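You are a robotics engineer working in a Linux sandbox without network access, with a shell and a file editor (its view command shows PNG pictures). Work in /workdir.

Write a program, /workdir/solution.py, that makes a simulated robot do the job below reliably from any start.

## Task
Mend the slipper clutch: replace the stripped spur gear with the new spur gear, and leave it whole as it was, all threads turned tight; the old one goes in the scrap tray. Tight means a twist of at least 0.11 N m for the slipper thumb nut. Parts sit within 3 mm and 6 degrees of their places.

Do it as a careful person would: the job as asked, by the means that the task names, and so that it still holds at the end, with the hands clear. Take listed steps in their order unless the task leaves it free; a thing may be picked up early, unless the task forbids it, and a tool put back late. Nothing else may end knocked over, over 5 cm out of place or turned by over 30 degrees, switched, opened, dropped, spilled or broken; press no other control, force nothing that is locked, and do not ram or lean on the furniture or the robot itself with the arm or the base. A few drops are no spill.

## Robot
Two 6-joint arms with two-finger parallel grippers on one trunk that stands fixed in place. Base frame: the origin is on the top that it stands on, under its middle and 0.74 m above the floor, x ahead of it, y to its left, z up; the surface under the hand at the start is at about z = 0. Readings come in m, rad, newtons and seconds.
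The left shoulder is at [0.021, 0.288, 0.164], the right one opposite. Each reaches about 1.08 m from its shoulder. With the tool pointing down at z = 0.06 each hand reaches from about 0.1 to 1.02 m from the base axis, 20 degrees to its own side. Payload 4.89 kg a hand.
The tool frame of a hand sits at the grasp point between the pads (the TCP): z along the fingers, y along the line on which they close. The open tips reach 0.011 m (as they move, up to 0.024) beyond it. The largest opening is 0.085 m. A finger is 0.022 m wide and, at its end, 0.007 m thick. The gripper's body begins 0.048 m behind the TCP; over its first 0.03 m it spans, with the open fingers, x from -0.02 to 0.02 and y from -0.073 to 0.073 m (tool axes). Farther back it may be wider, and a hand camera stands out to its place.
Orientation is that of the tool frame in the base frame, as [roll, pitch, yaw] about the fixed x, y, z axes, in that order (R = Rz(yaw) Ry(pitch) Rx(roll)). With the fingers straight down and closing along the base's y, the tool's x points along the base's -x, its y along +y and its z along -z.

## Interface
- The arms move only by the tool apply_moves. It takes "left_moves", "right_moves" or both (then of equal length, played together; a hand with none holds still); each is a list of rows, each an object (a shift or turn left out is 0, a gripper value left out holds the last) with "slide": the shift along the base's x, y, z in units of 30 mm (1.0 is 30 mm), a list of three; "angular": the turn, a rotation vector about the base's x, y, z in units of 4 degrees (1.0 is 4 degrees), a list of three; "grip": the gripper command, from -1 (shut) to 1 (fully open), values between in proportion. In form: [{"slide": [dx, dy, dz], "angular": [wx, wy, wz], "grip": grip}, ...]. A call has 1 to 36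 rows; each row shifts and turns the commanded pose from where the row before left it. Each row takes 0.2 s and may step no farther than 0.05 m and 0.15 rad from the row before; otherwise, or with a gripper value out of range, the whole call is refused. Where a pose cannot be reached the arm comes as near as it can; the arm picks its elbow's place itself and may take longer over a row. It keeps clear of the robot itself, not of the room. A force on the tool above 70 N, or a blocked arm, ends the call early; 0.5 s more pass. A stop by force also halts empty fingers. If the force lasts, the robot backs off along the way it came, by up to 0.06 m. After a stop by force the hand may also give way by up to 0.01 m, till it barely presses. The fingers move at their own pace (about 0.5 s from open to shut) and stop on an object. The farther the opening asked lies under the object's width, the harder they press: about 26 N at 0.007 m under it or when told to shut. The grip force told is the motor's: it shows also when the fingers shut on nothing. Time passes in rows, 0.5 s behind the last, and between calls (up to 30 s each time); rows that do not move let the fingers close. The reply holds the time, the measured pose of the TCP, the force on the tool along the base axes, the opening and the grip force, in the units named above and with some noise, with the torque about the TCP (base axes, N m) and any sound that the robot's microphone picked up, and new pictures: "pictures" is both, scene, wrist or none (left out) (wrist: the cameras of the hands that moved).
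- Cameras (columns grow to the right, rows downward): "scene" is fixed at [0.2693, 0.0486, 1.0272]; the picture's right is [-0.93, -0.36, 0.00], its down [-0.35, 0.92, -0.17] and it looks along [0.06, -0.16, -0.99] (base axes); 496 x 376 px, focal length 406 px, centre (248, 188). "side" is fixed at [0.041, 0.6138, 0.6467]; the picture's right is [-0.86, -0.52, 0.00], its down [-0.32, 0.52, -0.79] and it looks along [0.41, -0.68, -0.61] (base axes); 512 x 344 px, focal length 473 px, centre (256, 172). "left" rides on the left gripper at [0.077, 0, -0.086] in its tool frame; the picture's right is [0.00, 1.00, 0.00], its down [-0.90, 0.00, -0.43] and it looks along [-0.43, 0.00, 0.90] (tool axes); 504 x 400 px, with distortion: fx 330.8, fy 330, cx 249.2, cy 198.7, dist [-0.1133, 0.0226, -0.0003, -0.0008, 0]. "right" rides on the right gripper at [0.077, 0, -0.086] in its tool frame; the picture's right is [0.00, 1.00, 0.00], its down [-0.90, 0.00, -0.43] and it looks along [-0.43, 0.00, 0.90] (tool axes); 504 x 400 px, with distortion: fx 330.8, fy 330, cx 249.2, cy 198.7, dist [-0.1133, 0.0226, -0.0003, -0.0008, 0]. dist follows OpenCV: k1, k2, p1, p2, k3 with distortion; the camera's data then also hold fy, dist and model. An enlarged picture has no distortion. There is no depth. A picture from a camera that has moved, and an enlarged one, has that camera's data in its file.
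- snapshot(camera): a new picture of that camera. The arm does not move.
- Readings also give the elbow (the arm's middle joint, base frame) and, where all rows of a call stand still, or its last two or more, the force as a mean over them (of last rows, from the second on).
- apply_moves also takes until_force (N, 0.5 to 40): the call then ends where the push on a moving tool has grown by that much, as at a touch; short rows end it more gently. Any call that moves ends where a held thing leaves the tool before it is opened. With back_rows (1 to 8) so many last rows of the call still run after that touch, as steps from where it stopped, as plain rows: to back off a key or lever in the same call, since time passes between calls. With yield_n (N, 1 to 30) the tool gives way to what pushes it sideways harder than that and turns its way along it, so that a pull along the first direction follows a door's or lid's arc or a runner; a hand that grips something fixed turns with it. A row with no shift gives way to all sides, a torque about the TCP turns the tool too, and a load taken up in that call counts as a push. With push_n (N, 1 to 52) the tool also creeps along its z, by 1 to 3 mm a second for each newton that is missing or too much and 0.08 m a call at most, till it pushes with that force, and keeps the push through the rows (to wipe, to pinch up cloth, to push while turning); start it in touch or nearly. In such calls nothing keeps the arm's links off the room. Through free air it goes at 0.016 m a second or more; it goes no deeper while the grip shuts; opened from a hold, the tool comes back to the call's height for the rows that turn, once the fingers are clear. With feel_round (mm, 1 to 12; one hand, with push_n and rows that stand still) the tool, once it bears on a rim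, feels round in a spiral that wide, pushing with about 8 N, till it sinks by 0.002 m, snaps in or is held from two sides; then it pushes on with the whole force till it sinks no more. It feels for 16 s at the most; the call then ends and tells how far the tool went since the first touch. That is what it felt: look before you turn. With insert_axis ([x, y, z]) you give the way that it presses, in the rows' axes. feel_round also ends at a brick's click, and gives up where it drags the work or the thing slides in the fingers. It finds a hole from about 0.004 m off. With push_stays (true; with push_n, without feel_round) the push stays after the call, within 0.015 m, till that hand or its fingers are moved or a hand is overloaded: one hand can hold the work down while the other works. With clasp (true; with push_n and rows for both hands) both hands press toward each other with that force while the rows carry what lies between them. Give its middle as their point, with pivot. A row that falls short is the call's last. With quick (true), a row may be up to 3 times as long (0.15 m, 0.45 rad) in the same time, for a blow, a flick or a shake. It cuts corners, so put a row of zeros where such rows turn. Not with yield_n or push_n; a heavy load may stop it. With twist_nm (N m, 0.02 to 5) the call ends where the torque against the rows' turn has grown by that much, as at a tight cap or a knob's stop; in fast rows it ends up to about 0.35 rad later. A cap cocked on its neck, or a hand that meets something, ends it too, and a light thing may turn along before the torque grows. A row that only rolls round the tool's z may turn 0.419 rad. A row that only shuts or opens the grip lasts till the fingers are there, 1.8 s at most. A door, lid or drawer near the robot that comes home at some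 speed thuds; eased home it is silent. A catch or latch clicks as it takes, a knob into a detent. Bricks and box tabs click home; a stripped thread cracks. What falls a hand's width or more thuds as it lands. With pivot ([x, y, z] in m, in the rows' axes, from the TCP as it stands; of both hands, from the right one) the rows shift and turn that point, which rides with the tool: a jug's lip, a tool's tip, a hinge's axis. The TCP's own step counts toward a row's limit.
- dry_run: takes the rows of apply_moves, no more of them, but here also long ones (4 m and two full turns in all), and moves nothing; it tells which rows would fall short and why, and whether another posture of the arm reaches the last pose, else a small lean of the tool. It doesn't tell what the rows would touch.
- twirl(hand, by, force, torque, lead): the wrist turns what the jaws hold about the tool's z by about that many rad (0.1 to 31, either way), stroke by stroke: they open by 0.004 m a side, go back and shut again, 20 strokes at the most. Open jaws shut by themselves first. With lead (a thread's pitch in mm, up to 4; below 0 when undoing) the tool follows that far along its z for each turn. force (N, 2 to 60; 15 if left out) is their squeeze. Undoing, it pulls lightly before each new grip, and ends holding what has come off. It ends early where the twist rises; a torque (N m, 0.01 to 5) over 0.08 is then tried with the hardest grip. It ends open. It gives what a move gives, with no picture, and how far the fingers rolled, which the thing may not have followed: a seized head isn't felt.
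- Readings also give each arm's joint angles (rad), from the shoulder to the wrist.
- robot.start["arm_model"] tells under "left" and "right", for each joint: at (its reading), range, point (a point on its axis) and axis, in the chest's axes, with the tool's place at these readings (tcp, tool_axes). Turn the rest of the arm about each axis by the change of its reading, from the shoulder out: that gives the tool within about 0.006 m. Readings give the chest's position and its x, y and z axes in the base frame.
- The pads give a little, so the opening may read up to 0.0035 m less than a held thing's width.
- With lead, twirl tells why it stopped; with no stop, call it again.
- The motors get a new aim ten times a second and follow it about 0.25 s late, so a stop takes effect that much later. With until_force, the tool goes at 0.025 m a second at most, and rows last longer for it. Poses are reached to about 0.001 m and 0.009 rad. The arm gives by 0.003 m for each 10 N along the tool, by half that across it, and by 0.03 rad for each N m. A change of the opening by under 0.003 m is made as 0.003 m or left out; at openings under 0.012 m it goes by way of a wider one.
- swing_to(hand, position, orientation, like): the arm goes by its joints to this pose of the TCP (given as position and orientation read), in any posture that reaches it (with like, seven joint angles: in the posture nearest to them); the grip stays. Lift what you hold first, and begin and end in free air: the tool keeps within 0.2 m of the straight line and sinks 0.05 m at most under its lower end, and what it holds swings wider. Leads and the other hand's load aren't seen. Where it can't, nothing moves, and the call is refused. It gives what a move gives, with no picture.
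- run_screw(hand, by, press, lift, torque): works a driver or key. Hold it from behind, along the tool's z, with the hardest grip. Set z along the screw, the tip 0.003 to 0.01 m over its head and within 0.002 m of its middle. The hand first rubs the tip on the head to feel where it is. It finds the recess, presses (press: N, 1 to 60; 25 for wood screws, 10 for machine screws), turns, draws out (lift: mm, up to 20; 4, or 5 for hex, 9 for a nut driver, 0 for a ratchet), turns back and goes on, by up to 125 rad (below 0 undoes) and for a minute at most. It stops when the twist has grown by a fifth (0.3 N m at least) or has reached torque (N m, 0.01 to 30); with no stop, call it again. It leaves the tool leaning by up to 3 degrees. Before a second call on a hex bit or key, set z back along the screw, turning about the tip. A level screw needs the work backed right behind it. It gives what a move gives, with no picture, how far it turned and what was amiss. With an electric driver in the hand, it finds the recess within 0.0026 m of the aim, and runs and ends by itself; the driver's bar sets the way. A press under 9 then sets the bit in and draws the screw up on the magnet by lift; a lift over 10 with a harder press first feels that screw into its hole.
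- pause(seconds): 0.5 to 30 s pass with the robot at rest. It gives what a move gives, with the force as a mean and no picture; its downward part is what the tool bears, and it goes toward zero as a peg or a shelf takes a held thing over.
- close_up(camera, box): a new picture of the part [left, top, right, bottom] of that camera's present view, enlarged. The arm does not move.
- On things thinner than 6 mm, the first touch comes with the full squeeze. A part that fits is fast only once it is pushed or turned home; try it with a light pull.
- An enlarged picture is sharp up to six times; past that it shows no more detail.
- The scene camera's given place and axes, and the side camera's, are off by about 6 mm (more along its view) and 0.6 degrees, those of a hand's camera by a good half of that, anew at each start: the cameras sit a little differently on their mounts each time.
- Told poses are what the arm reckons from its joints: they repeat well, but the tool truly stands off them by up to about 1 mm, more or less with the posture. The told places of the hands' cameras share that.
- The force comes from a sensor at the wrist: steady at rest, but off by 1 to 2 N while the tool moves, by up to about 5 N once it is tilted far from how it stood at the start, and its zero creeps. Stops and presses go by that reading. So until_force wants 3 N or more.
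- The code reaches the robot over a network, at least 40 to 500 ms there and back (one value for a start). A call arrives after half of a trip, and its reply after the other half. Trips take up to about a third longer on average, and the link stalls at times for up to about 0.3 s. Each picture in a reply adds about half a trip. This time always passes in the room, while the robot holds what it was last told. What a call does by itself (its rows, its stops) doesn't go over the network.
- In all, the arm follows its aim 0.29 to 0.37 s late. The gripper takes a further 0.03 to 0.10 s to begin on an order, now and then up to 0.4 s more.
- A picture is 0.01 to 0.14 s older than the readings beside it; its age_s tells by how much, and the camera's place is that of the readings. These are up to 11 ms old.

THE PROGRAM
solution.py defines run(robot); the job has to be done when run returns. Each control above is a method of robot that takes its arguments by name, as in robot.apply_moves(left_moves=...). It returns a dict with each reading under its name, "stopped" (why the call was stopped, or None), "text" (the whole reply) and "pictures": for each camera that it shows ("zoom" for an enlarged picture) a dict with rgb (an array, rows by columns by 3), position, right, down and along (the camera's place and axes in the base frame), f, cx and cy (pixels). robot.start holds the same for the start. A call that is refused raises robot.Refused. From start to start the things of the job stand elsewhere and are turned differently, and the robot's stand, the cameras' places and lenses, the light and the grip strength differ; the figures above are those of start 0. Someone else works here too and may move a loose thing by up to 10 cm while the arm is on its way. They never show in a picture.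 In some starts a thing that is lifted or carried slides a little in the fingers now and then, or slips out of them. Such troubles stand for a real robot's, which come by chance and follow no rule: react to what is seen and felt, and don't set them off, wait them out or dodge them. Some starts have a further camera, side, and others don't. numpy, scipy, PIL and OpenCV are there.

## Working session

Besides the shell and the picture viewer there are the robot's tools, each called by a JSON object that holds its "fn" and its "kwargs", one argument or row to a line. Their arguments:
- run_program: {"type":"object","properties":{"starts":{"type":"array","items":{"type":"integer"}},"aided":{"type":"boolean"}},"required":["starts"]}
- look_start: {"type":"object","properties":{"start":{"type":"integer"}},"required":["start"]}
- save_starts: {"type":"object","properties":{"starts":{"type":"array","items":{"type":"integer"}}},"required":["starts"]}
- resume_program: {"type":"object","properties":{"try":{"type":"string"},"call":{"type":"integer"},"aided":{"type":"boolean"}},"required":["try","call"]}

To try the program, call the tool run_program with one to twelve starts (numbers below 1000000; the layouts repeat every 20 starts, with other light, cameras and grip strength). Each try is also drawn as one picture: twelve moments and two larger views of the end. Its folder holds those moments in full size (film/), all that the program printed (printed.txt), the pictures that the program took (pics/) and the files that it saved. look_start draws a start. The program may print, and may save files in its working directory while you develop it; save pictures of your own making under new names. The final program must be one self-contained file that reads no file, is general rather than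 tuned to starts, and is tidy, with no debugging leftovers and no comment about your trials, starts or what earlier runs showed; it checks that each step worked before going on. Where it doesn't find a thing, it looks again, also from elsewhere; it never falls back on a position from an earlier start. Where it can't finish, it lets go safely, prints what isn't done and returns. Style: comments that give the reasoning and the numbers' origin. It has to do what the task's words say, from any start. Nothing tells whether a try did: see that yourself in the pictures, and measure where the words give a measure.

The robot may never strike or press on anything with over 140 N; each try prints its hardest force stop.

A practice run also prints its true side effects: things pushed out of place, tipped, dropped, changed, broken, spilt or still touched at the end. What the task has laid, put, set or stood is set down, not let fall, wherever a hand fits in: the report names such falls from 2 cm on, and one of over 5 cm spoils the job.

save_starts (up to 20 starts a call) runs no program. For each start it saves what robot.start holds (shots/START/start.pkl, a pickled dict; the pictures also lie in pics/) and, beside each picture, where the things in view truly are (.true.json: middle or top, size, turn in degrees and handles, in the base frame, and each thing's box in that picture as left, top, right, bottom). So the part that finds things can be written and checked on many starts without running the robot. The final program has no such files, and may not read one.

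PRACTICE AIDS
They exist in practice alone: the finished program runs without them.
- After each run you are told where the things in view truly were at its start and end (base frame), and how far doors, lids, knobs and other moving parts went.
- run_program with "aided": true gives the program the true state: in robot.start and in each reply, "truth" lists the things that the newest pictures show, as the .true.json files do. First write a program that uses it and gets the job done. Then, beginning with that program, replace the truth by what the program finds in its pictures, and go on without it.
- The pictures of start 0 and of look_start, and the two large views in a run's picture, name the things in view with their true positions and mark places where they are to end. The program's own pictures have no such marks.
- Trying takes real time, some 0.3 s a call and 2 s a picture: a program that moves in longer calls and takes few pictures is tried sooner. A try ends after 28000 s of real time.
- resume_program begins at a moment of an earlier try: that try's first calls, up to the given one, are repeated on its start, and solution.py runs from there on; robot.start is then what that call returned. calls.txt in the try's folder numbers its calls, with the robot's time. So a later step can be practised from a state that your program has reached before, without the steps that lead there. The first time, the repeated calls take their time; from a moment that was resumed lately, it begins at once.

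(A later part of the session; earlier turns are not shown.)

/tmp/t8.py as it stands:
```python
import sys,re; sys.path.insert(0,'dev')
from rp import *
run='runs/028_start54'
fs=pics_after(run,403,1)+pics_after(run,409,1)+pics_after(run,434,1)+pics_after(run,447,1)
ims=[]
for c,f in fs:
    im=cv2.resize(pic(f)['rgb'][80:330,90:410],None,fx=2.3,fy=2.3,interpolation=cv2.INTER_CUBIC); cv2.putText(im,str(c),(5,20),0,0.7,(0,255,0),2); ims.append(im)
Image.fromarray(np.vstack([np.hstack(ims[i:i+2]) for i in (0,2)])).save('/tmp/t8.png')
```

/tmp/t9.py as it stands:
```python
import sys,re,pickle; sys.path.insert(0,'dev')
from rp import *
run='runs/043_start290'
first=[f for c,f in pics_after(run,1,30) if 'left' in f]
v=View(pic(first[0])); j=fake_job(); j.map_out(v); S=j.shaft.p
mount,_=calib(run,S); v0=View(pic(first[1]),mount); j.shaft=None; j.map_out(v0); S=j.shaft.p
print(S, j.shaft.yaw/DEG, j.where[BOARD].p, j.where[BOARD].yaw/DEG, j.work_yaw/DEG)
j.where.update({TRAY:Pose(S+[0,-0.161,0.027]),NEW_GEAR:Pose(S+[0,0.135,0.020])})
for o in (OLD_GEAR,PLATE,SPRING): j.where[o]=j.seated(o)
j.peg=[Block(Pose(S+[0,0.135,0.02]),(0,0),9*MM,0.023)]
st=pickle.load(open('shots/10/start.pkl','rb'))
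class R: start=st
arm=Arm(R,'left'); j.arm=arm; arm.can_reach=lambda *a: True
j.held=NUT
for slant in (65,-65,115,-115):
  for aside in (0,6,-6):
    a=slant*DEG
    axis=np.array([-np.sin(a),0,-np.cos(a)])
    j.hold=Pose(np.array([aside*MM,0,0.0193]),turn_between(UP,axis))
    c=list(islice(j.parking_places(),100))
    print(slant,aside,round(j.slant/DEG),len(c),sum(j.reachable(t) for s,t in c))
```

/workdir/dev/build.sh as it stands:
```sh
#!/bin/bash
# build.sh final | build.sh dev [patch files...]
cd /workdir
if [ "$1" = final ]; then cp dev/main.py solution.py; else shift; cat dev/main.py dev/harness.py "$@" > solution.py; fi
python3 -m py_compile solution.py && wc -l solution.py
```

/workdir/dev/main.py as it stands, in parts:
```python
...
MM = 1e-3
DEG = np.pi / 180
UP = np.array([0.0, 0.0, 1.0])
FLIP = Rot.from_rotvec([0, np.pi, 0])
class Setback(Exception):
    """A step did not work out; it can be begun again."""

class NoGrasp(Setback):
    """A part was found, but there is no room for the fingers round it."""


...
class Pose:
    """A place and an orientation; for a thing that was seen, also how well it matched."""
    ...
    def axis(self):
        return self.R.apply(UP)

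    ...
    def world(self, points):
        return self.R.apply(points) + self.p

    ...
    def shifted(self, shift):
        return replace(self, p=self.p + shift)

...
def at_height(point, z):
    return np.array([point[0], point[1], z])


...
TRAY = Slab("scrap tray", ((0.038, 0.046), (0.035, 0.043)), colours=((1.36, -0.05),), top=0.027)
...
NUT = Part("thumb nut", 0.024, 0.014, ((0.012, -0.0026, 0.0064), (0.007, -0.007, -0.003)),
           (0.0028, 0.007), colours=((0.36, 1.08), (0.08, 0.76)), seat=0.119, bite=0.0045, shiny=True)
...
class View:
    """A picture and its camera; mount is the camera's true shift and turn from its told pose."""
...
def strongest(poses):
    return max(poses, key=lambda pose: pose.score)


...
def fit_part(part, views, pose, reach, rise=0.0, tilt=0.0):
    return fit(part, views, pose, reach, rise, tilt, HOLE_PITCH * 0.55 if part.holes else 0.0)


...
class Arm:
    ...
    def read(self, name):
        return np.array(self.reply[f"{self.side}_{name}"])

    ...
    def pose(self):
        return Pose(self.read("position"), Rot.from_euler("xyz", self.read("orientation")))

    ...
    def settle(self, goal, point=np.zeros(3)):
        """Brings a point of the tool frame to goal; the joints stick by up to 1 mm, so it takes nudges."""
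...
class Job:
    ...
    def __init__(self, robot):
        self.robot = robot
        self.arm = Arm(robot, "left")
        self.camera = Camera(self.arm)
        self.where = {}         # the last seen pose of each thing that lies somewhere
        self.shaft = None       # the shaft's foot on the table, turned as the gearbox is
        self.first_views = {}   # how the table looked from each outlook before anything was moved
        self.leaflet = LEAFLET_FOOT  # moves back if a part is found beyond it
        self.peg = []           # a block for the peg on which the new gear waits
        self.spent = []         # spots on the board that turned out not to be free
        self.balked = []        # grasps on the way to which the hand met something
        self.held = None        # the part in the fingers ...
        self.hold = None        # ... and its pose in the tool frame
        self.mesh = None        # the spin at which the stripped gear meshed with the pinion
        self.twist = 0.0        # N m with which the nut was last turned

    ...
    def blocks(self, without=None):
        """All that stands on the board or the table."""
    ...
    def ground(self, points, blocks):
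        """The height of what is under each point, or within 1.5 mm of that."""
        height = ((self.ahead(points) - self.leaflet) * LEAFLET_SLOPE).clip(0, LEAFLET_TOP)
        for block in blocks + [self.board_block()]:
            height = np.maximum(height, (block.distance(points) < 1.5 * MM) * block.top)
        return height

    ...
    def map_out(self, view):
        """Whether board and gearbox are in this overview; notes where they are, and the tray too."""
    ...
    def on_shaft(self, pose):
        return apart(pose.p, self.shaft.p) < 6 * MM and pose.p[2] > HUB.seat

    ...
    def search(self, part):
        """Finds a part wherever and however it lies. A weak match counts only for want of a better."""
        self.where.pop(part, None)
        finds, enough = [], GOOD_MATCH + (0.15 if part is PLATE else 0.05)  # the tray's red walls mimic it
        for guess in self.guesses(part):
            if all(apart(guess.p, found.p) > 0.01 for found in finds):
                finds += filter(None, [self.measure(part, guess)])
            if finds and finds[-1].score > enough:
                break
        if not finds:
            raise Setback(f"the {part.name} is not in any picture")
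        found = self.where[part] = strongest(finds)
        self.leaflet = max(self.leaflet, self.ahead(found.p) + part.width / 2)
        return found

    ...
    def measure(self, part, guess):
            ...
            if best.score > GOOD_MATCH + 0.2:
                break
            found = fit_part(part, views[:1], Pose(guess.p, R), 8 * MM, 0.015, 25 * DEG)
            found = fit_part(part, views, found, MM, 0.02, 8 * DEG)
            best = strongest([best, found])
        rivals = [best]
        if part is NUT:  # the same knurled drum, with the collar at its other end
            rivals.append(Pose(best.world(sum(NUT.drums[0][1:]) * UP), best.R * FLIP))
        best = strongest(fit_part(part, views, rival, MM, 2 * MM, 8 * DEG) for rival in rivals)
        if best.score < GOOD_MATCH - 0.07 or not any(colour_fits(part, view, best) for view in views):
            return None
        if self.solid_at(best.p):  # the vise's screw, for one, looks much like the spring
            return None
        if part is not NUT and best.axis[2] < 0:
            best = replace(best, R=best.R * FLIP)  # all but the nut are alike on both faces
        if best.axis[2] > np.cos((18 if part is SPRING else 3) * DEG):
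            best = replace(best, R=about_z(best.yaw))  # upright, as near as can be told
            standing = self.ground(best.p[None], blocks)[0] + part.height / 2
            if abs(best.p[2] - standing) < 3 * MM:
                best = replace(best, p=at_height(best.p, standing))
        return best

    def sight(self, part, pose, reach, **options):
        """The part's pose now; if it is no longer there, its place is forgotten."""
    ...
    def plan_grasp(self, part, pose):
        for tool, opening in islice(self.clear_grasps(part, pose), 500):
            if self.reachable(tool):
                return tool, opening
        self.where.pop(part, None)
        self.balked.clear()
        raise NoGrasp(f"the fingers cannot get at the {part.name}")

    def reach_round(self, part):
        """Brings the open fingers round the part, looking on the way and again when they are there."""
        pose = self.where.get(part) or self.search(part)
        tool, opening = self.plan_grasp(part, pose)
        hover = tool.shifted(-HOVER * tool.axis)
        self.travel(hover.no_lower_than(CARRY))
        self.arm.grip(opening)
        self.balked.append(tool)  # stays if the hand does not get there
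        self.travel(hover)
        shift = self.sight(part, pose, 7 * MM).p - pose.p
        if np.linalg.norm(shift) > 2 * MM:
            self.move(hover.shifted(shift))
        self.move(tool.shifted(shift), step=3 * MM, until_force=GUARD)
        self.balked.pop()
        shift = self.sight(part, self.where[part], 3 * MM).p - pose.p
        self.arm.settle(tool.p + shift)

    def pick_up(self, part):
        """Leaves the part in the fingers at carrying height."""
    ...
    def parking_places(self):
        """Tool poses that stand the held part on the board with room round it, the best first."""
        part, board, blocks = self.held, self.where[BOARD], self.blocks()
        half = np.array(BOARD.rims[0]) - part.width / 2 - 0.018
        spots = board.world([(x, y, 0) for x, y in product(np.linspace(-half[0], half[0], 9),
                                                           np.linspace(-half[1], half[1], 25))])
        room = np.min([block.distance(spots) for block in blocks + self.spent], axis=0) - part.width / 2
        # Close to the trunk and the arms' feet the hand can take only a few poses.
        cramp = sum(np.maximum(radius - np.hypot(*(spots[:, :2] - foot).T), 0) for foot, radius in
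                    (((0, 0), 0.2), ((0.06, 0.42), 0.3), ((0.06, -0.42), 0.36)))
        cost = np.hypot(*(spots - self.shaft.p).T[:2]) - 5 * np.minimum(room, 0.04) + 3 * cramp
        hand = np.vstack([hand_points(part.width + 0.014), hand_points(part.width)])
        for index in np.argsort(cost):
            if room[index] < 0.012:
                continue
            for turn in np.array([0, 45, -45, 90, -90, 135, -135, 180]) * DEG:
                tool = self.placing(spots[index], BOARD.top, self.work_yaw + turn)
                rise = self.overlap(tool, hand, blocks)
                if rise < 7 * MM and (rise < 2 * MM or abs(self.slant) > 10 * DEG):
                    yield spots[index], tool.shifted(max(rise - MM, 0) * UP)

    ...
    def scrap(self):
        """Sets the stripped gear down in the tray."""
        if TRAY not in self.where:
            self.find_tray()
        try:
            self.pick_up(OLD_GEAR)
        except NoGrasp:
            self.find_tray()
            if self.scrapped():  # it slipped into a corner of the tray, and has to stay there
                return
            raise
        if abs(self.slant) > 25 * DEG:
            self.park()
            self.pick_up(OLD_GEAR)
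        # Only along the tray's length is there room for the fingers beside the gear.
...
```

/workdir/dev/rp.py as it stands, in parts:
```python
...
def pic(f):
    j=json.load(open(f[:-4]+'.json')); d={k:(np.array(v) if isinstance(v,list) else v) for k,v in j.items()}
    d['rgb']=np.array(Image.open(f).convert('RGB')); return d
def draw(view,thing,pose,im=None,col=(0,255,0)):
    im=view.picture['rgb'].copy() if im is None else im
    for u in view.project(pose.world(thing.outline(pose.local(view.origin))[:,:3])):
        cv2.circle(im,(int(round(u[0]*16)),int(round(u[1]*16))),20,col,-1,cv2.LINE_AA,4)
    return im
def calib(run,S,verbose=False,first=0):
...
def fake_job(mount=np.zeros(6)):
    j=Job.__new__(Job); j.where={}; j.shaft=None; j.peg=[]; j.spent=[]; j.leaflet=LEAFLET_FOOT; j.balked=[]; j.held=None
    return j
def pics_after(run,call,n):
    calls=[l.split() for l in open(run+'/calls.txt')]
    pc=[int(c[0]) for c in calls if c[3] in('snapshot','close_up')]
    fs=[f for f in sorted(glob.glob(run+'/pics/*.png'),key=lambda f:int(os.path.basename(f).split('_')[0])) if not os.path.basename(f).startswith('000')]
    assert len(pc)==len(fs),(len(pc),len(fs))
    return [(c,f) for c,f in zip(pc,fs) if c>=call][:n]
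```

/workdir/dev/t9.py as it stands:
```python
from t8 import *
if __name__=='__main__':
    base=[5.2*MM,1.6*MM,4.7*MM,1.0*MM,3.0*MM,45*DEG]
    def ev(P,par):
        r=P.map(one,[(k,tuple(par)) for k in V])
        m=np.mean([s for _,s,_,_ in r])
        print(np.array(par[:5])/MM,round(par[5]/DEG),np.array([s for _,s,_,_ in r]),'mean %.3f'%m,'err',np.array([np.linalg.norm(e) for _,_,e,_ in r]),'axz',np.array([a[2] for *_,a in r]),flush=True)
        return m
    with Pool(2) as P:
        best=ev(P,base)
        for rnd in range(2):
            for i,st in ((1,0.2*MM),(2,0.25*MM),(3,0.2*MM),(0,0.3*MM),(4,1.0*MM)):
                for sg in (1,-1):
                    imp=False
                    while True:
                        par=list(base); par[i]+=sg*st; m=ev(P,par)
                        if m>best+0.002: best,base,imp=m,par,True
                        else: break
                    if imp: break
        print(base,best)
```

```bash
cd /workdir; cat runs/043_start286/out.txt | grep -v colour | sed -n 1,70p | cut -c1-200; grep -h "measure.*thumb nut -> \[" runs/0[2-4]*/out.txt | cut -c1-160 | wc -l
```

```text
PLAN {'thumb nut': 5, 'spring': 2}
  find_tray #38 t=49  -> [  -1.  -160.1   27. ] tilt 0 yaw -0 sc 0.89
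  identify #42 t=52 new gear -> [  0.1 135.1  20.5] tilt 0 yaw 18 sc 0.86 | err [-0.3 -0.8  0.5] tilt 0
  measure #53 t=66 new gear -> [  0.4 134.9  19.8] tilt 0 yaw 18 sc 0.79 | err [-0.  -1.  -0.2] tilt 0
  plan_grasp #54 t=66 thumb nut -> [  0.    0.  138.3] tilt 180 yaw 90 sc 0.00 0.0380
  see #59 t=75 thumb nut -> [  0.2   0.  119. ] tilt 0 yaw 0 sc 0.69 | err [-0.2 -0.9  0. ] tilt 0
  see #61 t=79 thumb nut -> [ -0.   -0.1 119. ] tilt 0 yaw 0 sc 0.87 | err [-0.4 -1.   0. ] tilt 0
   twirl #66 t=149 -15.882 [0.1617, 0.0315, 0.1399] [0.4, -0.3, -0.3] [0.04, 0.06, -0.01] None 
  centre_on_nut #69 t=152  -> 0.0022
   twirl #70 t=226 -15.708 [0.1618, 0.0315, 0.1433] [0.5, -0.2, 0.0] [0.04, 0.06, -0.03] None 
  centre_on_nut #77 t=233  -> 0.0041
   twirl #78 t=264 -6.283 [0.1617, 0.0312, 0.1479] [0.3, -0.4, -0.4] [0.07, 0.03, -0.04] it has come off its thread and is still held 
  set_down #88 t=287 [ 69.4 110.   35.3] tilt 180 yaw 90 sc 0.00 -> [ 70.  110.6  16. ] tilt 0 yaw 171 sc 0.00
  see #89 t=287 thumb nut -> [ 69.9 109.9  16. ] tilt 0 yaw 0 sc 0.75 | err [ 0.4 -1.   0. ] tilt 0
  plan_grasp #90 t=287 spring -> [  0.    0.  123.3] tilt 180 yaw 90 sc 0.00 0.0280
  see #96 t=295 spring -> [  0.5   0.1 105. ] tilt 0 yaw 0 sc 0.78 | err [ 0.1 -0.8  0. ] tilt 0
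  see #98 t=299 spring -> [  0.2   0.2 105. ] tilt 0 yaw 0 sc 0.75 | err [-0.2 -0.6  0. ] tilt 0
DROP spring at [ 73.  32. 123.] call 105
   apply_moves #106 t=314  [0.2347, 0.0635, 0.1231] [0.3, 0.0, 0.3] [0.0, 0.04, -0.02] None ['heard: thud']
taking off the spring: the spring slipped out of the fingers
  measure #118 t=327 spring -> None
  identify #122 t=340 spring -> [73.7 32.2 10.5] tilt 3 yaw -0 sc 0.71 | err [ 0.3 -0.7 -5.5] tilt 0
  measure #133 t=354 spring -> [72.8 31.9 16. ] tilt 0 yaw -0 sc 0.72 | err [-0.6 -1.   0. ] tilt 0
  plan_grasp #134 t=354 spring -> [72.8 31.9 34.3] tilt 180 yaw 157 sc 0.00 0.0280
  see #139 t=368 spring -> [73.4 31.9 16. ] tilt 0 yaw -0 sc 0.86 | err [ 0. -1.  0.] tilt 0
  see #141 t=372 spring -> [73.2 31.9 16. ] tilt 0 yaw -0 sc 0.75 | err [-0.2 -1.   0. ] tilt 0
   SHORT #142 [234.2  63.   34.7] [ -0.   -0.  -22.7] off [-1.7  0.7  0.9] [ 0.3 -0.1  0.1] [0.8 0.1 0.  2.4 2.5 1.6 0.4]
  set_down #154 t=402 [ 73.8 -33.7  34.9] tilt 180 yaw 180 sc 0.00 -> [ 73.1 -33.5  15.8] tilt 1 yaw 23 sc 0.00
  see #155 t=402 spring -> [ 73.1 -34.2  16. ] tilt 0 yaw 0 sc 0.89 | err [-0.3 -1.1  0. ] tilt 0
  plan_grasp #156 t=402 plate -> [  0.    0.  113.5] tilt 180 yaw 90 sc 0.00 0.0460
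  see #162 t=412 plate -> [ 0.5 -0.1 93.5] tilt 0 yaw 0 sc 0.71 | err [ 0.1 -1.  -0.5] tilt 0
  see #164 t=415 plate -> [ 0.4 -0.2 93.5] tilt 0 yaw 0 sc 0.68 | err [-0.1 -1.1 -0.5] tilt 0
  set_down #175 t=439 [ 64.6 -94.1  33.8] tilt 180 yaw 90 sc 0.00 -> [ 64.4 -94.6  13.5] tilt 0 yaw 0 sc 0.00
  see #176 t=439 plate -> [ 64.  -94.4  13.5] tilt 0 yaw 0 sc 0.85 | err [-0.4 -1.3 -0.5] tilt 0
  plan_grasp #177 t=439 stripped gear -> [  0.    0.  102.4] tilt 180 yaw 90 sc 0.00 0.0650
  see #183 t=447 stripped gear -> [-0.1 -0.1 85. ] tilt 0 yaw 18 sc 0.66 | err [-0.5 -1.   0. ] tilt 0
  see #185 t=451 stripped gear -> [ 0.3 -0.2 85. ] tilt 0 yaw 18 sc 0.61 | err [-0.1 -1.1  0. ] tilt 0
  set_down #199 t=480 [  -2.5 -159.7   33.5] tilt 180 yaw -179 sc 0.00 -> [  -2.1 -159.1   16. ] tilt 0 yaw 108 sc 0.00
  scrapped #202 t=483  -> True
  plan_grasp #203 t=483 new gear -> [  0.4 134.9  36.2] tilt 180 yaw 90 sc 0.00 0.0650
  see #208 t=494 new gear -> [  0.3 135.   19.8] tilt 0 yaw 18 sc 0.76 | err [-0.2 -0.9 -0.2] tilt 0
  see #210 t=498 new gear -> [  0.4 134.8  19.8] tilt 0 yaw 18 sc 0.75 | err [ 0.  -1.1 -0.2] tilt 0
   SHORT #216 [161.9 166.  175. ] [ -0.    0.  -90.2] off [ 0.3 -0.5  2.2] [ 0.1 -0.  -0.3] [ 0.7 -0.6  0.   2.4  1.8  1.6 -0.9]
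  see #219 t=517 hub -> [ 0.1 -0.  79. ] tilt 0 yaw 0 sc 0.67
  see #221 t=519 new gear -> [ -0.2   0.6 131.4] tilt 1 yaw 18 sc 0.77 | err [-0.6 -0.3  0.4] tilt 1
   apply_moves #226 t=534  [0.1617, 0.0305, 0.1014] [-0.2, -0.4, 0.2] [0.07, 0.0, -0.02] stopped in row 3 (left hand): it sank and bears again, or is held from 
  see #230 t=538 new gear -> [ 0.3 -0.3 85. ] tilt 0 yaw 18 sc 0.70 | err [-0.  -1.2  0. ] tilt 0
  plan_grasp #231 t=538 plate -> [ 64.  -94.4  33.5] tilt 180 yaw 90 sc 0.00 0.0460
  see #236 t=548 plate -> [ 64.4 -94.5  13.5] tilt 0 yaw 0 sc 0.83 | err [ 0.  -1.4 -0.5] tilt 0
  see #238 t=551 plate -> [ 64.3 -94.3  13.5] tilt 0 yaw 0 sc 0.81 | err [-0.  -1.3 -0.5] tilt 0
   SHORT #241 [226.  -63.4 175. ] [ -0.    0.  -90.2] off [ 0.5 -0.2  2.2] [0.2 0.1 0.1] [ 1.   0.1  0.   1.9  2.   1.6 -0.6]
  see #244 t=568 new gear -> [ 0.6 -0.3 85. ] tilt 0 yaw -18 sc 0.69 | err [ 0.3 -1.2  0. ] tilt 0
  see #246 t=570 plate -> [ -0.2  -0.8 130.4] tilt 1 yaw 0 sc 0.70 | err [-0.9 -2.  -0.6] tilt 0
  see #256 t=588 plate -> [-0.3  0.1 93.5] tilt 0 yaw 0 sc 0.75 | err [-1.  -1.1 -0.5] tilt 0
  plan_grasp #257 t=588 spring -> [ 72.4 -33.8  34.3] tilt 180 yaw 180 sc 0.00 0.0280
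  see #262 t=599 spring -> [ 72.5 -33.7  16. ] tilt 0 yaw 0 sc 0.89 | err [-0.2 -1.   0. ] tilt 0
  see #264 t=603 spring -> [ 72.1 -33.5  16. ] tilt 0 yaw 0 sc 0.74 | err [-0.6 -0.8  0. ] tilt 0
  see #274 t=624 plate -> [-0.4  0.2 93.5] tilt 0 yaw 0 sc 0.75 | err [-1.1 -1.  -0.5] tilt 0
  see #276 t=626 spring -> [ -1.   -0.8 133.7] tilt 0 yaw -90 sc 0.63 | err [-0.1 -1.9 -0.3] tilt 0
  see #282 t=638 spring -> [  0.1   1.9 105. ] tilt 0 yaw 0 sc 0.75 | err [-0.  -1.1  0. ] tilt 0
  plan_grasp #283 t=638 thumb nut -> [ 69.5 110.   35.3] tilt 180 yaw 90 sc 0.00 0.0380
  see #288 t=648 thumb nut -> [ 69.7 110.   16. ] tilt 0 yaw 0 sc 0.75 | err [ 0.6 -1.   0. ] tilt 0
  see #290 t=652 thumb nut -> [ 69.6 109.9  16. ] tilt 0 yaw 0 sc 0.89 | err [ 0.5 -1.1  0. ] tilt 0
   SHORT #296 [212.5 111.7 185.4] [ -0.1   0.  -90.2] off [-1.  -0.9 -1.4] [-0.1 -0.2  0.2] [ 0.7 -0.4  0.   2.3  1.9  1.6 -0.9]
DROP thumb nut at [ 50.  80. 187.] call 296
   apply_moves #297 t=668  [0.2117, 0.1107, 0.1867] [0.2, -0.1, -0.3] [0.02, 0.03, -0.02] None ['heard: thud']
screwing on the thumb nut: the thumb nut slipped out of the fingers
  measure #309 t=683 thumb nut -> None
   SHORT #311 [200.5  30.1 310. ] [ 0.  11.5 -0.2] off [-1.4  2.1  0.7] [-0.1 -0.2 -0.3] [ 0.8 -0.2  0.   1.8  1.5  1.4  0.8]
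  identify #313 t=710 thumb nut -> [50.2 79.3 11.2] tilt 5 yaw -0 sc 0.78 | err [ 0.1 -1.7 -4.8] tilt 180
55
```

```bash
cd /workdir; grep "measure.*thumb nut -> \[" runs/0[3-4]*/out.txt | sed 's/runs\///; s/\/out.txt//' | cut -c1-170
```

```text
031_start70:  measure #324 t=730 thumb nut -> [-43.5 183.1  16. ] tilt 0 yaw 0 sc 0.64 | err [ 0.3 -1.   0. ] tilt 0
034_start242:  measure #284 t=694 thumb nut -> [ 54.8 187.   16. ] tilt 0 yaw -0 sc 0.79 | err [ 0.1 -1.   0. ] tilt 0
034_start730230:  measure #304 t=708 thumb nut -> [ 41.3 162.4  16. ] tilt 0 yaw -0 sc 0.74 | err [0.6 0.4 0. ] tilt 0
035_start248:  measure #362 t=714 thumb nut -> [ 38.6 178.2  16. ] tilt 0 yaw -0 sc 0.75 | err [ 0.9 -1.7  0. ] tilt 0
035_start249:  measure #311 t=706 thumb nut -> [-70.7 109.9  16. ] tilt 0 yaw 0 sc 0.74 | err [0.5 0.5 0. ] tilt 0
035_start256:  measure #107 t=312 thumb nut -> [ 68.6 107.9  16. ] tilt 0 yaw -0 sc 0.68 | err [-0.8 -0.1  0. ] tilt 0
042_start274:  measure #107 t=314 thumb nut -> [128.4  94.6   8.9] tilt 47 yaw -180 sc 0.69 | err [-0.4 -0.6 -2.1] tilt 48
043_start274:  measure #109 t=337 thumb nut -> [ 70.6 109.5  16. ] tilt 0 yaw -0 sc 0.80 | err [-0.2 -0.8  0. ] tilt 0
043_start282:  measure #310 t=653 thumb nut -> [ 56.9 164.8  16. ] tilt 0 yaw 0 sc 0.65 | err [0.3 0.6 0. ] tilt 0
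043_start286:  measure #324 t=724 thumb nut -> [50.3 79.4 12.1] tilt 0 yaw -0 sc 0.69 | err [ 0.3 -1.6 -3.9] tilt 180
043_start286:  measure #427 t=1313 thumb nut -> [ -0.1   0.3 115. ] tilt 0 yaw -0 sc 0.60 | err [-0.1 -0.4 -4. ] tilt 180
043_start287:  measure #272 t=615 thumb nut -> [  0.1   0.7 123.9] tilt 0 yaw 0 sc 0.69 | err [-0.5  0.8 -0.1] tilt 0
043_start290:  measure #140 t=472 thumb nut -> [15.  98.2 21.5] tilt 89 yaw 141 sc 0.53 | err [-0.1  0.4  0.5] tilt 90
```

```bash
cd /workdir; python3 - <<'EOF'
import re
s=open('dev/main.py').read()

# fix 1
old='''        self.balked.pop()
        shift = self.sight(part, self.where[part], 3 * MM).p - pose.p
        self.arm.settle(tool.p + shift)
'''
new='''        shift = self.sight(part, self.where[part], 3 * MM).p - pose.p
        self.balked.pop()
        self.arm.settle(tool.p + shift)
'''
assert old in s; s=s.replace(old,new)
s=s.replace("self.balked.append(tool)  # stays if the hand does not get there","self.balked.append(tool)  # stays if the hand does not get there, or cannot see the part from there")
s=s.replace("# grasps on the way to which the hand met something","# grasps that were tried in vain")

# fix 2
old='''class NoGrasp(Setback):
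    """A part was found, but there is no room for the fingers round it."""
'''
new='''class OutOfReach(Setback):
    """The hand cannot get near enough to a part to measure it or to grip it."""
'''
assert old in s; s=s.replace(old,new)
s=s.replace('raise NoGrasp(','raise OutOfReach(').replace('except NoGrasp:','except OutOfReach:')
old='''            raise Setback(f"the {part.name} is not in any picture")
        found = self.where[part]'''
new='''            raise OutOfReach(f"the {part.name} is not in any close view")
        found = self.where[part]'''
assert old in s; s=s.replace(old,new)

# fix 3
old='''        best = strongest(fit_part(part, views, rival, MM, 2 * MM, 8 * DEG) for rival in rivals)
'''
new='''        rivals = [fit_part(part, views, rival, MM, 2 * MM, 8 * DEG) for rival in rivals]
        # The collar's edges are faint, but only one of the two ways up has the nut rest on the ground.
        best = strongest([rival for rival in rivals if self.rests_flat(part, rival)] or rivals)
'''
assert old in s; s=s.replace(old,new)
old='''            standing = self.ground(best.p[None], blocks)[0] + part.height / 2
            if abs(best.p[2] - standing) < 3 * MM:
                best = replace(best, p=at_height(best.p, standing))
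        return best
'''
new='''            if abs(self.afloat(part, best)) < 3 * MM:
                best = best.shifted(-self.afloat(part, best) * UP)
        return best

    def afloat(self, part, pose):
        """How far the underside of a level part is above the ground."""
        return pose.p[2] - part.height / 2 - self.ground(pose.p[None], self.blocks())[0]

    def rests_flat(self, part, pose):
        level = abs(pose.axis[2]) > np.cos(8 * DEG)
        return level and not self.on_shaft(pose) and abs(self.afloat(part, pose)) < 1.8 * MM
'''
assert old in s; s=s.replace(old,new)

# fix 4
old='''                if rise < 7 * MM and (rise < 2 * MM or abs(self.slant) > 10 * DEG):
'''
new='''                # With a slanted hold a finger's corner can come down first, and the part drops that far.
                if rise < (12 * MM if abs(self.slant) > 10 * DEG else 2 * MM):
'''
assert old in s; s=s.replace(old,new)
open('dev/main.py','w').write(s)
EOF
python3 /tmp/t9.py; cat > /tmp/t10.py <<'EOF'
import sys,re,pickle; sys.path.insert(0,'dev')
from rp import *
run='runs/043_start286'
first=[f for c,f in pics_after(run,1,30) if 'left' in f]
v=View(pic(first[0])); j=fake_job(); j.map_out(v); S=j.shaft.p
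mount,_=calib(run,S); v0=View(pic(first[1]),mount); j.shaft=None; j.map_out(v0); S=j.shaft.p
fs=[(c,f) for c,f in pics_after(run,314,3)]; print(fs)
views=[View(pic(f),mount) for c,f in fs]
best=fit_part(NUT,views,Pose(S+[0.0502,0.0793,0.0112]),0.01,0.02)
riv=[best,Pose(best.world(sum(NUT.drums[0][1:]) * UP), best.R * FLIP)]
riv=[fit_part(NUT, views, r, MM, 2 * MM, 8 * DEG) for r in riv]
ims=[]
for r in riv:
    print((r.p-S)/MM,r.axis,r.score,j.afloat(NUT,r)/MM,j.rests_flat(NUT,r))
    ims.append(np.hstack([draw(v,NUT,r) for v in views]))
Image.fromarray(np.vstack(ims)).save('/tmp/t10.png')
EOF
python3 /tmp/t10.py
```

```text
[ 0.31 -0.02  0.  ] -0.37531863181749325 [ 0.31 -0.02  0.01] -0.28719142173707385 -90.37531863181748
65 0 65 100 68
65 6 65 100 71
65 -6 65 100 66
-65 0 -65 100 67
-65 6 -65 100 59
-65 -6 -65 100 67
115 0 115 100 68
115 6 115 100 73
115 -6 115 100 66
-115 0 -115 100 67
-115 6 -115 100 61
-115 -6 -115 100 66
[(318, 'runs/043_start286/pics/351_zoom.png'), (321, 'runs/043_start286/pics/354_zoom.png'), (324, 'runs/043_start286/pics/357_zoom.png')]
[51.6  80.01 12.16] [0.   0.01 1.  ] 0.6950559909907815 -3.8405687860773523 False
[51.6  80.06 15.9 ] [-0.   -0.01 -1.  ] 0.6316628900155122 -0.09809680232279218 True
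```

```bash
cd /workdir; dev/build.sh dev dev/p_drop.py
```

```text
1550 solution.py
```

{"fn": "run_program", "kwargs": {
  "starts": [274,284,286,290,291,292,293,294],
  "aided": true
}}

```text
start 274: the program ran to its end; ended at 1069 s after 432 calls; force stops 0; side effects: none; picture: runs/044_start274/film.png
truly, at the start (base frame, m): new spur gear middle [0.262, 0.217, 0.02], turned -90.0 degrees; slipper plate middle [0.262, 0.082, 0.093], turned -90.0 degrees; slipper thumb nut middle [0.262, 0.082, 0.119], turned -90.0 degrees; stripped spur gear middle [0.262, 0.082, 0.085], turned -90.0 degrees; scrap tray top [0.262, -0.078, 0.013], turned -90.0 degrees; leaflet middle [0.494, 0.152, 0.133], turned -87.0 degrees; clamped gearbox middle [0.254, 0.078, 0.065], turned -90.0 degrees; scrap tray middle [0.262, -0.078, 0.018], turned -90.0 degrees
truly, at the end (base frame, m): new spur gear middle [0.262, 0.082, 0.085], turned -90.0 degrees; slipper plate middle [0.263, 0.082, 0.093], turned 20.0 degrees; slipper thumb nut middle [0.263, 0.082, 0.119], turned -48.0 degrees; stripped spur gear middle [0.262, -0.078, 0.016], turned 0.0 degrees; scrap tray top [0.262, -0.078, 0.013], turned -90.0 degrees; clamped gearbox middle [0.254, 0.078, 0.065], turned -90.0 degrees; leaflet middle [0.494, 0.152, 0.133], turned -87.0 degrees; repair board middle [0.262, 0.082, 0.012], turned -90.0 degrees; scrap tray middle [0.262, -0.078, 0.018], turned -90.0 degrees
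PLAN {'plate': 1, 'thumb nut': 2}
DROP thumb nut at [ 70. 108.  97.] call 82
taking off the thumb nut: the thumb nut slipped out of the fingers
DROP plate at [ 40. -58. 174.] call 171
taking off the plate: the plate slipped out of the fingers
taking off the plate: the plate is not where it should be
The clutch is mended, with its thumb nut tightened to 0.24 N m.
END t=1068 calls=432 cpu=56

start 284: the program ran to its end; ended at 887 s after 422 calls; force stops 0; side effects: none; picture: runs/044_start284/film.png
truly, at the start (base frame, m): new spur gear middle [0.162, 0.117, 0.02], turned -90.0 degrees; slipper plate middle [0.162, -0.018, 0.093], turned -90.0 degrees; slipper thumb nut middle [0.162, -0.018, 0.119], turned -90.0 degrees; stripped spur gear middle [0.162, -0.018, 0.085], turned -90.0 degrees; scrap tray top [0.162, -0.178, 0.013], turned -90.0 degrees; leaflet middle [0.435, 0.084, 0.133], turned -103.0 degrees; clamped gearbox middle [0.154, -0.022, 0.065], turned -90.0 degrees
truly, at the end (base frame, m): new spur gear middle [0.162, -0.018, 0.085], turned -91.0 degrees; slipper plate middle [0.162, -0.018, 0.093], turned -91.0 degrees; slipper thumb nut middle [0.162, -0.018, 0.119], turned -116.0 degrees; stripped spur gear middle [0.161, -0.178, 0.016], turned 0.0 degrees; scrap tray top [0.162, -0.178, 0.013], turned -90.0 degrees; clamped gearbox middle [0.154, -0.022, 0.065], turned -90.0 degrees; repair board middle [0.162, -0.018, 0.012], turned -90.0 degrees; leaflet middle [0.435, 0.084, 0.133], turned -103.0 degrees; scrap tray middle [0.162, -0.178, 0.018], turned -90.0 degrees
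PLAN {'plate': 6, 'stripped gear': 2}
DROP stripped gear at [  -0. -160.   92.] call 149
putting the stripped gear in the tray: the stripped gear slipped out of the fingers
DROP plate at [  0.   0. 201.] call 283
fitting the plate: the plate slipped out of the fingers
The clutch is mended, with its thumb nut tightened to 0.18 N m.
END t=887 calls=422 cpu=35

start 286: the program ran to its end; ended at 973 s after 406 calls; force stops 0; side effects: none; picture: runs/044_start286/film.png
truly, at the start (base frame, m): new spur gear middle [0.162, 0.167, 0.02], turned -90.0 degrees; slipper plate middle [0.162, 0.032, 0.093], turned -90.0 degrees; slipper thumb nut middle [0.162, 0.032, 0.119], turned -90.0 degrees; stripped spur gear middle [0.162, 0.032, 0.085], turned -90.0 degrees; scrap tray top [0.162, -0.128, 0.013], turned -90.0 degrees; leaflet middle [0.425, 0.037, 0.133], turned -84.0 degrees
truly, at the end (base frame, m): new spur gear middle [0.162, 0.032, 0.085], turned -90.0 degrees; slipper plate middle [0.162, 0.033, 0.093], turned -77.0 degrees; slipper thumb nut middle [0.162, 0.033, 0.119], turned 76.0 degrees; stripped spur gear middle [0.161, -0.127, 0.016], turned -1.0 degrees; scrap tray top [0.162, -0.128, 0.013], turned -90.0 degrees; clamped gearbox middle [0.154, 0.029, 0.065], turned -90.0 degrees; leaflet middle [0.425, 0.037, 0.133], turned -84.0 degrees; repair board middle [0.162, 0.032, 0.012], turned -90.0 degrees; scrap tray middle [0.162, -0.128, 0.018], turned -90.0 degrees
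PLAN {'thumb nut': 5, 'spring': 2}
DROP spring at [ 75. -35. 122.] call 110
taking off the spring: the spring slipped out of the fingers
DROP thumb nut at [ 50.  79. 187.] call 306
screwing on the thumb nut: the thumb nut slipped out of the fingers
The clutch is mended, with its thumb nut tightened to 0.18 N m.
END t=972 calls=406 cpu=43

start 290: the program ran to its end; ended at 1130 s after 475 calls; force stops 0; side effects: spur old was dropped, not set down; picture: runs/044_start290/film.png
truly, at the start (base frame, m): new spur gear middle [0.312, 0.117, 0.02], turned -90.0 degrees; slipper plate middle [0.312, -0.018, 0.093], turned -90.0 degrees; slipper spring middle [0.312, -0.018, 0.105], turned -90.0 degrees; slipper thumb nut middle [0.312, -0.018, 0.119], turned -90.0 degrees; stripped spur gear middle [0.312, -0.018, 0.085], turned -90.0 degrees; scrap tray top [0.312, -0.178, 0.013], turned -90.0 degrees; leaflet middle [0.535, 0.083, 0.133], turned -92.0 degrees; scrap tray middle [0.312, -0.178, 0.018], turned -90.0 degrees; clamped gearbox middle [0.304, -0.022, 0.065], turned -90.0 degrees; repair board middle [0.312, -0.018, 0.012], turned -90.0 degrees
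truly, at the end (base frame, m): new spur gear middle [0.312, -0.018, 0.085], turned -90.0 degrees; slipper plate middle [0.312, -0.018, 0.093], turned -91.0 degrees; slipper spring middle [0.313, -0.018, 0.105], turned -90.0 degrees; slipper thumb nut middle [0.312, -0.017, 0.119], turned -138.0 degrees; stripped spur gear middle [0.311, -0.175, 0.016], turned 166.0 degrees; scrap tray top [0.312, -0.176, 0.013], turned -90.0 degrees; clamped gearbox middle [0.304, -0.021, 0.065], turned -90.0 degrees; leaflet middle [0.535, 0.083, 0.133], turned -92.0 degrees; repair board middle [0.312, -0.018, 0.012], turned -90.0 degrees; scrap tray middle [0.312, -0.176, 0.018], turned -90.0 degrees
PLAN {'stripped gear': 1, 'thumb nut': 1}
DROP thumb nut at [ 21.  31. 175.] call 82
taking off the thumb nut: the thumb nut slipped out of the fingers
DROP stripped gear at [ -0. -32. 174.] call 192
putting the stripped gear in the tray: the stripped gear slipped out of the fingers
putting the stripped gear in the tray: the stripped gear slipped out of the fingers
fitting the plate: the plate is not where it should be
The clutch is mended, with its thumb nut tightened to 0.20 N m.
END t=1130 calls=475 cpu=77

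start 291: the program ran to its end; ended at 954 s after 411 calls; force stops 0; side effects: none; picture: runs/044_start291/film.png
truly, at the start (base frame, m): new spur gear middle [0.312, 0.217, 0.02], turned -90.0 degrees; slipper plate middle [0.312, 0.082, 0.093], turned -90.0 degrees; slipper thumb nut middle [0.312, 0.082, 0.119], turned -90.0 degrees; stripped spur gear middle [0.312, 0.082, 0.085], turned -90.0 degrees; scrap tray top [0.312, -0.078, 0.013], turned -90.0 degrees; leaflet middle [0.581, 0.149, 0.133], turned -78.0 degrees; scrap tray middle [0.312, -0.078, 0.018], turned -90.0 degrees; clamped gearbox middle [0.304, 0.078, 0.065], turned -90.0 degrees; repair board middle [0.312, 0.082, 0.012], turned -90.0 degrees
truly, at the end (base frame, m): new spur gear middle [0.312, 0.082, 0.085], turned -90.0 degrees; slipper plate middle [0.312, 0.082, 0.093], turned -90.0 degrees; slipper spring middle [0.312, 0.081, 0.105], turned -90.0 degrees; slipper thumb nut middle [0.312, 0.082, 0.119], turned 11.0 degrees; stripped spur gear middle [0.311, -0.074, 0.016], turned 156.0 degrees; scrap tray top [0.312, -0.074, 0.013], turned -91.0 degrees; clamped gearbox middle [0.304, 0.078, 0.065], turned -90.0 degrees; leaflet middle [0.581, 0.149, 0.133], turned -78.0 degrees; repair board middle [0.312, 0.082, 0.012], turned -90.0 degrees; scrap tray middle [0.312, -0.074, 0.018], turned -91.0 degrees
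PLAN {'thumb nut': 6, 'stripped gear': 3}
DROP stripped gear at [  -1. -160.   58.] call 157
putting the stripped gear in the tray: the stripped gear slipped out of the fingers
DROP thumb nut at [ -0.   1. 178.] call 314
screwing on the thumb nut: the thumb nut slipped out of the fingers
The clutch is mended, with its thumb nut tightened to 0.21 N m.
END t=954 calls=411 cpu=35

start 292: the program ran to its end; ended at 903 s after 380 calls; force stops 0; side effects: none; picture: runs/044_start292/film.png
truly, at the start (base frame, m): new spur gear middle [0.212, 0.217, 0.02], turned -90.0 degrees; slipper plate middle [0.212, 0.082, 0.093], turned -90.0 degrees; slipper spring middle [0.212, 0.082, 0.105], turned -90.0 degrees; slipper thumb nut middle [0.212, 0.082, 0.119], turned -90.0 degrees; stripped spur gear middle [0.212, 0.082, 0.085], turned -90.0 degrees; scrap tray top [0.212, -0.078, 0.013], turned -90.0 degrees; leaflet middle [0.461, 0.152, 0.133], turned -96.0 degrees
truly, at the end (base frame, m): new spur gear middle [0.212, 0.084, 0.085], turned -90.0 degrees; slipper plate middle [0.211, 0.084, 0.093], turned -103.0 degrees; slipper spring middle [0.212, 0.083, 0.105], turned -77.0 degrees; slipper thumb nut middle [0.212, 0.084, 0.119], turned 80.0 degrees; stripped spur gear middle [0.212, -0.077, 0.016], turned 0.0 degrees; scrap tray top [0.212, -0.077, 0.013], turned -90.0 degrees; clamped gearbox middle [0.204, 0.08, 0.065], turned -90.0 degrees; leaflet middle [0.461, 0.152, 0.133], turned -96.0 degrees; repair board middle [0.212, 0.083, 0.012], turned -90.0 degrees; scrap tray middle [0.212, -0.077, 0.018], turned -90.0 degrees
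PLAN {'spring': 6, 'plate': 7}
DROP plate at [ -0.  -0. 146.] call 211
fitting the plate: the plate slipped out of the fingers
DROP spring at [ -0.  -1. 160.] call 267
fitting the spring: the spring slipped out of the fingers
The clutch is mended, with its thumb nut tightened to 0.21 N m.
END t=903 calls=380 cpu=24

start 293: the program ran to its end; ended at 1000 s after 440 calls; force stops 0; side effects: none; picture: runs/044_start293/film.png
truly, at the start (base frame, m): new spur gear middle [0.262, 0.217, 0.02], turned -90.0 degrees; slipper plate middle [0.262, 0.082, 0.093], turned -90.0 degrees; slipper thumb nut middle [0.262, 0.082, 0.119], turned -90.0 degrees; stripped spur gear middle [0.262, 0.082, 0.085], turned -90.0 degrees; scrap tray top [0.262, -0.078, 0.013], turned -90.0 degrees; leaflet middle [0.537, 0.02, 0.133], turned -99.0 degrees; scrap tray middle [0.262, -0.078, 0.018], turned -90.0 degrees; clamped gearbox middle [0.254, 0.078, 0.065], turned -90.0 degrees; repair board middle [0.262, 0.082, 0.012], turned -90.0 degrees
truly, at the end (base frame, m): new spur gear middle [0.262, 0.083, 0.085], turned -90.0 degrees; slipper plate middle [0.262, 0.083, 0.093], turned -90.0 degrees; slipper thumb nut middle [0.262, 0.083, 0.119], turned 52.0 degrees; stripped spur gear middle [0.263, -0.078, 0.016], turned 38.0 degrees; scrap tray top [0.262, -0.078, 0.013], turned -90.0 degrees; clamped gearbox middle [0.254, 0.079, 0.065], turned -90.0 degrees; repair board middle [0.262, 0.082, 0.012], turned -90.0 degrees; leaflet middle [0.537, 0.02, 0.133], turned -99.0 degrees; scrap tray middle [0.262, -0.078, 0.018], turned -90.0 degrees
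PLAN {'stripped gear': 1, 'spring': 6}
DROP stripped gear at [  0. -29. 175.] call 149
putting the stripped gear in the tray: the stripped gear slipped out of the fingers
putting the stripped gear in the tray: the stripped gear is not where it should be
DROP spring at [  0.  -0. 195.] call 317
fitting the spring: the spring slipped out of the fingers
The clutch is mended, with its thumb nut tightened to 0.25 N m.
END t=1000 calls=440 cpu=63

start 294: the program ran to its end; ended at 997 s after 411 calls; force stops 0; side effects: none; picture: runs/044_start294/film.png
truly, at the start (base frame, m): new spur gear middle [0.262, 0.217, 0.02], turned -90.0 degrees; slipper plate middle [0.262, 0.082, 0.093], turned -90.0 degrees; slipper thumb nut middle [0.262, 0.082, 0.119], turned -90.0 degrees; stripped spur gear middle [0.262, 0.082, 0.085], turned -90.0 degrees; scrap tray top [0.262, -0.078, 0.013], turned -90.0 degrees; leaflet middle [0.494, 0.152, 0.133], turned -87.0 degrees; scrap tray middle [0.262, -0.078, 0.018], turned -90.0 degrees; clamped gearbox middle [0.254, 0.078, 0.065], turned -90.0 degrees; repair board middle [0.262, 0.082, 0.012], turned -90.0 degrees
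truly, at the end (base frame, m): new spur gear middle [0.261, 0.082, 0.085], turned -90.0 degrees; slipper plate middle [0.262, 0.082, 0.093], turned -70.0 degrees; slipper thumb nut middle [0.261, 0.082, 0.119], turned 74.0 degrees; stripped spur gear middle [0.261, -0.08, 0.016], turned 33.0 degrees; scrap tray top [0.262, -0.08, 0.013], turned -89.0 degrees; clamped gearbox middle [0.253, 0.078, 0.065], turned -90.0 degrees; leaflet middle [0.494, 0.152, 0.133], turned -87.0 degrees; repair board middle [0.262, 0.082, 0.012], turned -90.0 degrees; scrap tray middle [0.262, -0.08, 0.018], turned -89.0 degrees
PLAN {'plate': 1, 'stripped gear': 2}
DROP plate at [ 57. 160. 174.] call 123
taking off the plate: the plate slipped out of the fingers
DROP stripped gear at [  -1. -160.  123.] call 193
putting the stripped gear in the tray: the stripped gear slipped out of the fingers
The clutch is mended, with its thumb nut tightened to 0.20 N m.
END t=997 calls=411 cpu=45
```

```bash
cd /workdir; grep -v colour runs/044_start290/out.txt | sed -n '/DROP stripped/,/new gear -> /p' | cut -c1-200
```

```text
DROP stripped gear at [ -0. -32. 174.] call 192
putting the stripped gear in the tray: the stripped gear slipped out of the fingers
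  measure #205 t=492 stripped gear -> None
  identify #209 t=511 stripped gear -> [  0.3 -32.5  93.7] tilt 1 yaw 1 sc 0.79 | err [ 0.2 -0.3  0.7] tilt 0
  measure #220 t=525 stripped gear -> [ -0.  -32.4  95. ] tilt 0 yaw 1 sc 0.72 | err [-0.1 -0.3  2. ] tilt 0
  plan_grasp #221 t=525 stripped gear -> [ -0.  -32.4 112.4] tilt 180 yaw 89 sc 0.00 0.0650
  see #226 t=534 stripped gear -> [ -0.1 -31.2  95. ] tilt 0 yaw 1 sc 0.64 | err [-0.2  0.9  2. ] tilt 0
  see #228 t=538 stripped gear -> [ -0.  -30.7  95. ] tilt 0 yaw 1 sc 0.54 | err [-0.1  1.4  2. ] tilt 0
   apply_moves #236 t=554  [0.3108, -0.1749, 0.1753] [0.9, 1.3, -0.5] [-0.16, 0.13, 0.01] stopped in row 12 (left hand): the held thing left the tool; the comma ['heard: thud']
putting the stripped gear in the tray: the stripped gear slipped out of the fingers
  measure #247 t=566 stripped gear -> None
  identify #251 t=584 stripped gear -> [   8.  -155.8   17.3] tilt 0 yaw 7 sc 0.75 | err [-0.   0.3  1.3] tilt 180
  measure #262 t=599 stripped gear -> [   8.4 -155.6   16. ] tilt 0 yaw 7 sc 0.79 | err [0.3 0.5 0. ] tilt 180
  plan_grasp #263 t=599 stripped gear -> [   0.1 -159.    35. ] tilt 170 yaw 22 sc 0.00 0.0580
  see #268 t=613 stripped gear -> [   8.3 -156.    16. ] tilt 0 yaw 7 sc 0.80 | err [0.2 0.2 0. ] tilt 180
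  see #270 t=617 stripped gear -> [   8.2 -156.1   16. ] tilt 0 yaw 7 sc 0.75 | err [0.1 0.1 0. ] tilt 180
  set_down #286 t=656 [   7.7 -157.9   34.7] tilt 170 yaw 180 sc 0.00 -> [  -1.8 -158.    16. ] tilt 0 yaw 165 sc 0.00
  scrapped #289 t=658  -> True
  plan_grasp #290 t=658 new gear -> [ -0.  134.8  36.1] tilt 180 yaw 90 sc 0.00 0.0650
```

```bash
cd /workdir; python3 - <<'EOF'
s=open('dev/main.py').read()
old='''            if abs(self.afloat(part, best)) < 3 * MM:
                best = best.shifted(-self.afloat(part, best) * UP)
'''
new='''            afloat = self.afloat(part, best)
            if abs(afloat) < 3 * MM and best.p[2] < TRAY.top:  # the gearbox's heights are rounded up
                best = best.shifted(-afloat * UP)
'''
assert old in s; s=s.replace(old,new)
open('dev/main.py','w').write(s)
EOF
awk 'length>110{print FILENAME": "FNR": "length}' dev/main.py; python3 -m pyflakes dev/main.py 2>&1 | head; dev/build.sh final; grep -n "open(\|import \|truth" solution.py
```

```text
python3.13: No module named pyflakes
1459 solution.py
12:from dataclasses import dataclass, replace
13:from functools import cache
14:from itertools import islice, product
16:import cv2
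17:import numpy as np
18:from scipy.optimize import least_squares
19:from scipy.spatial.transform import Rotation as Rot
```

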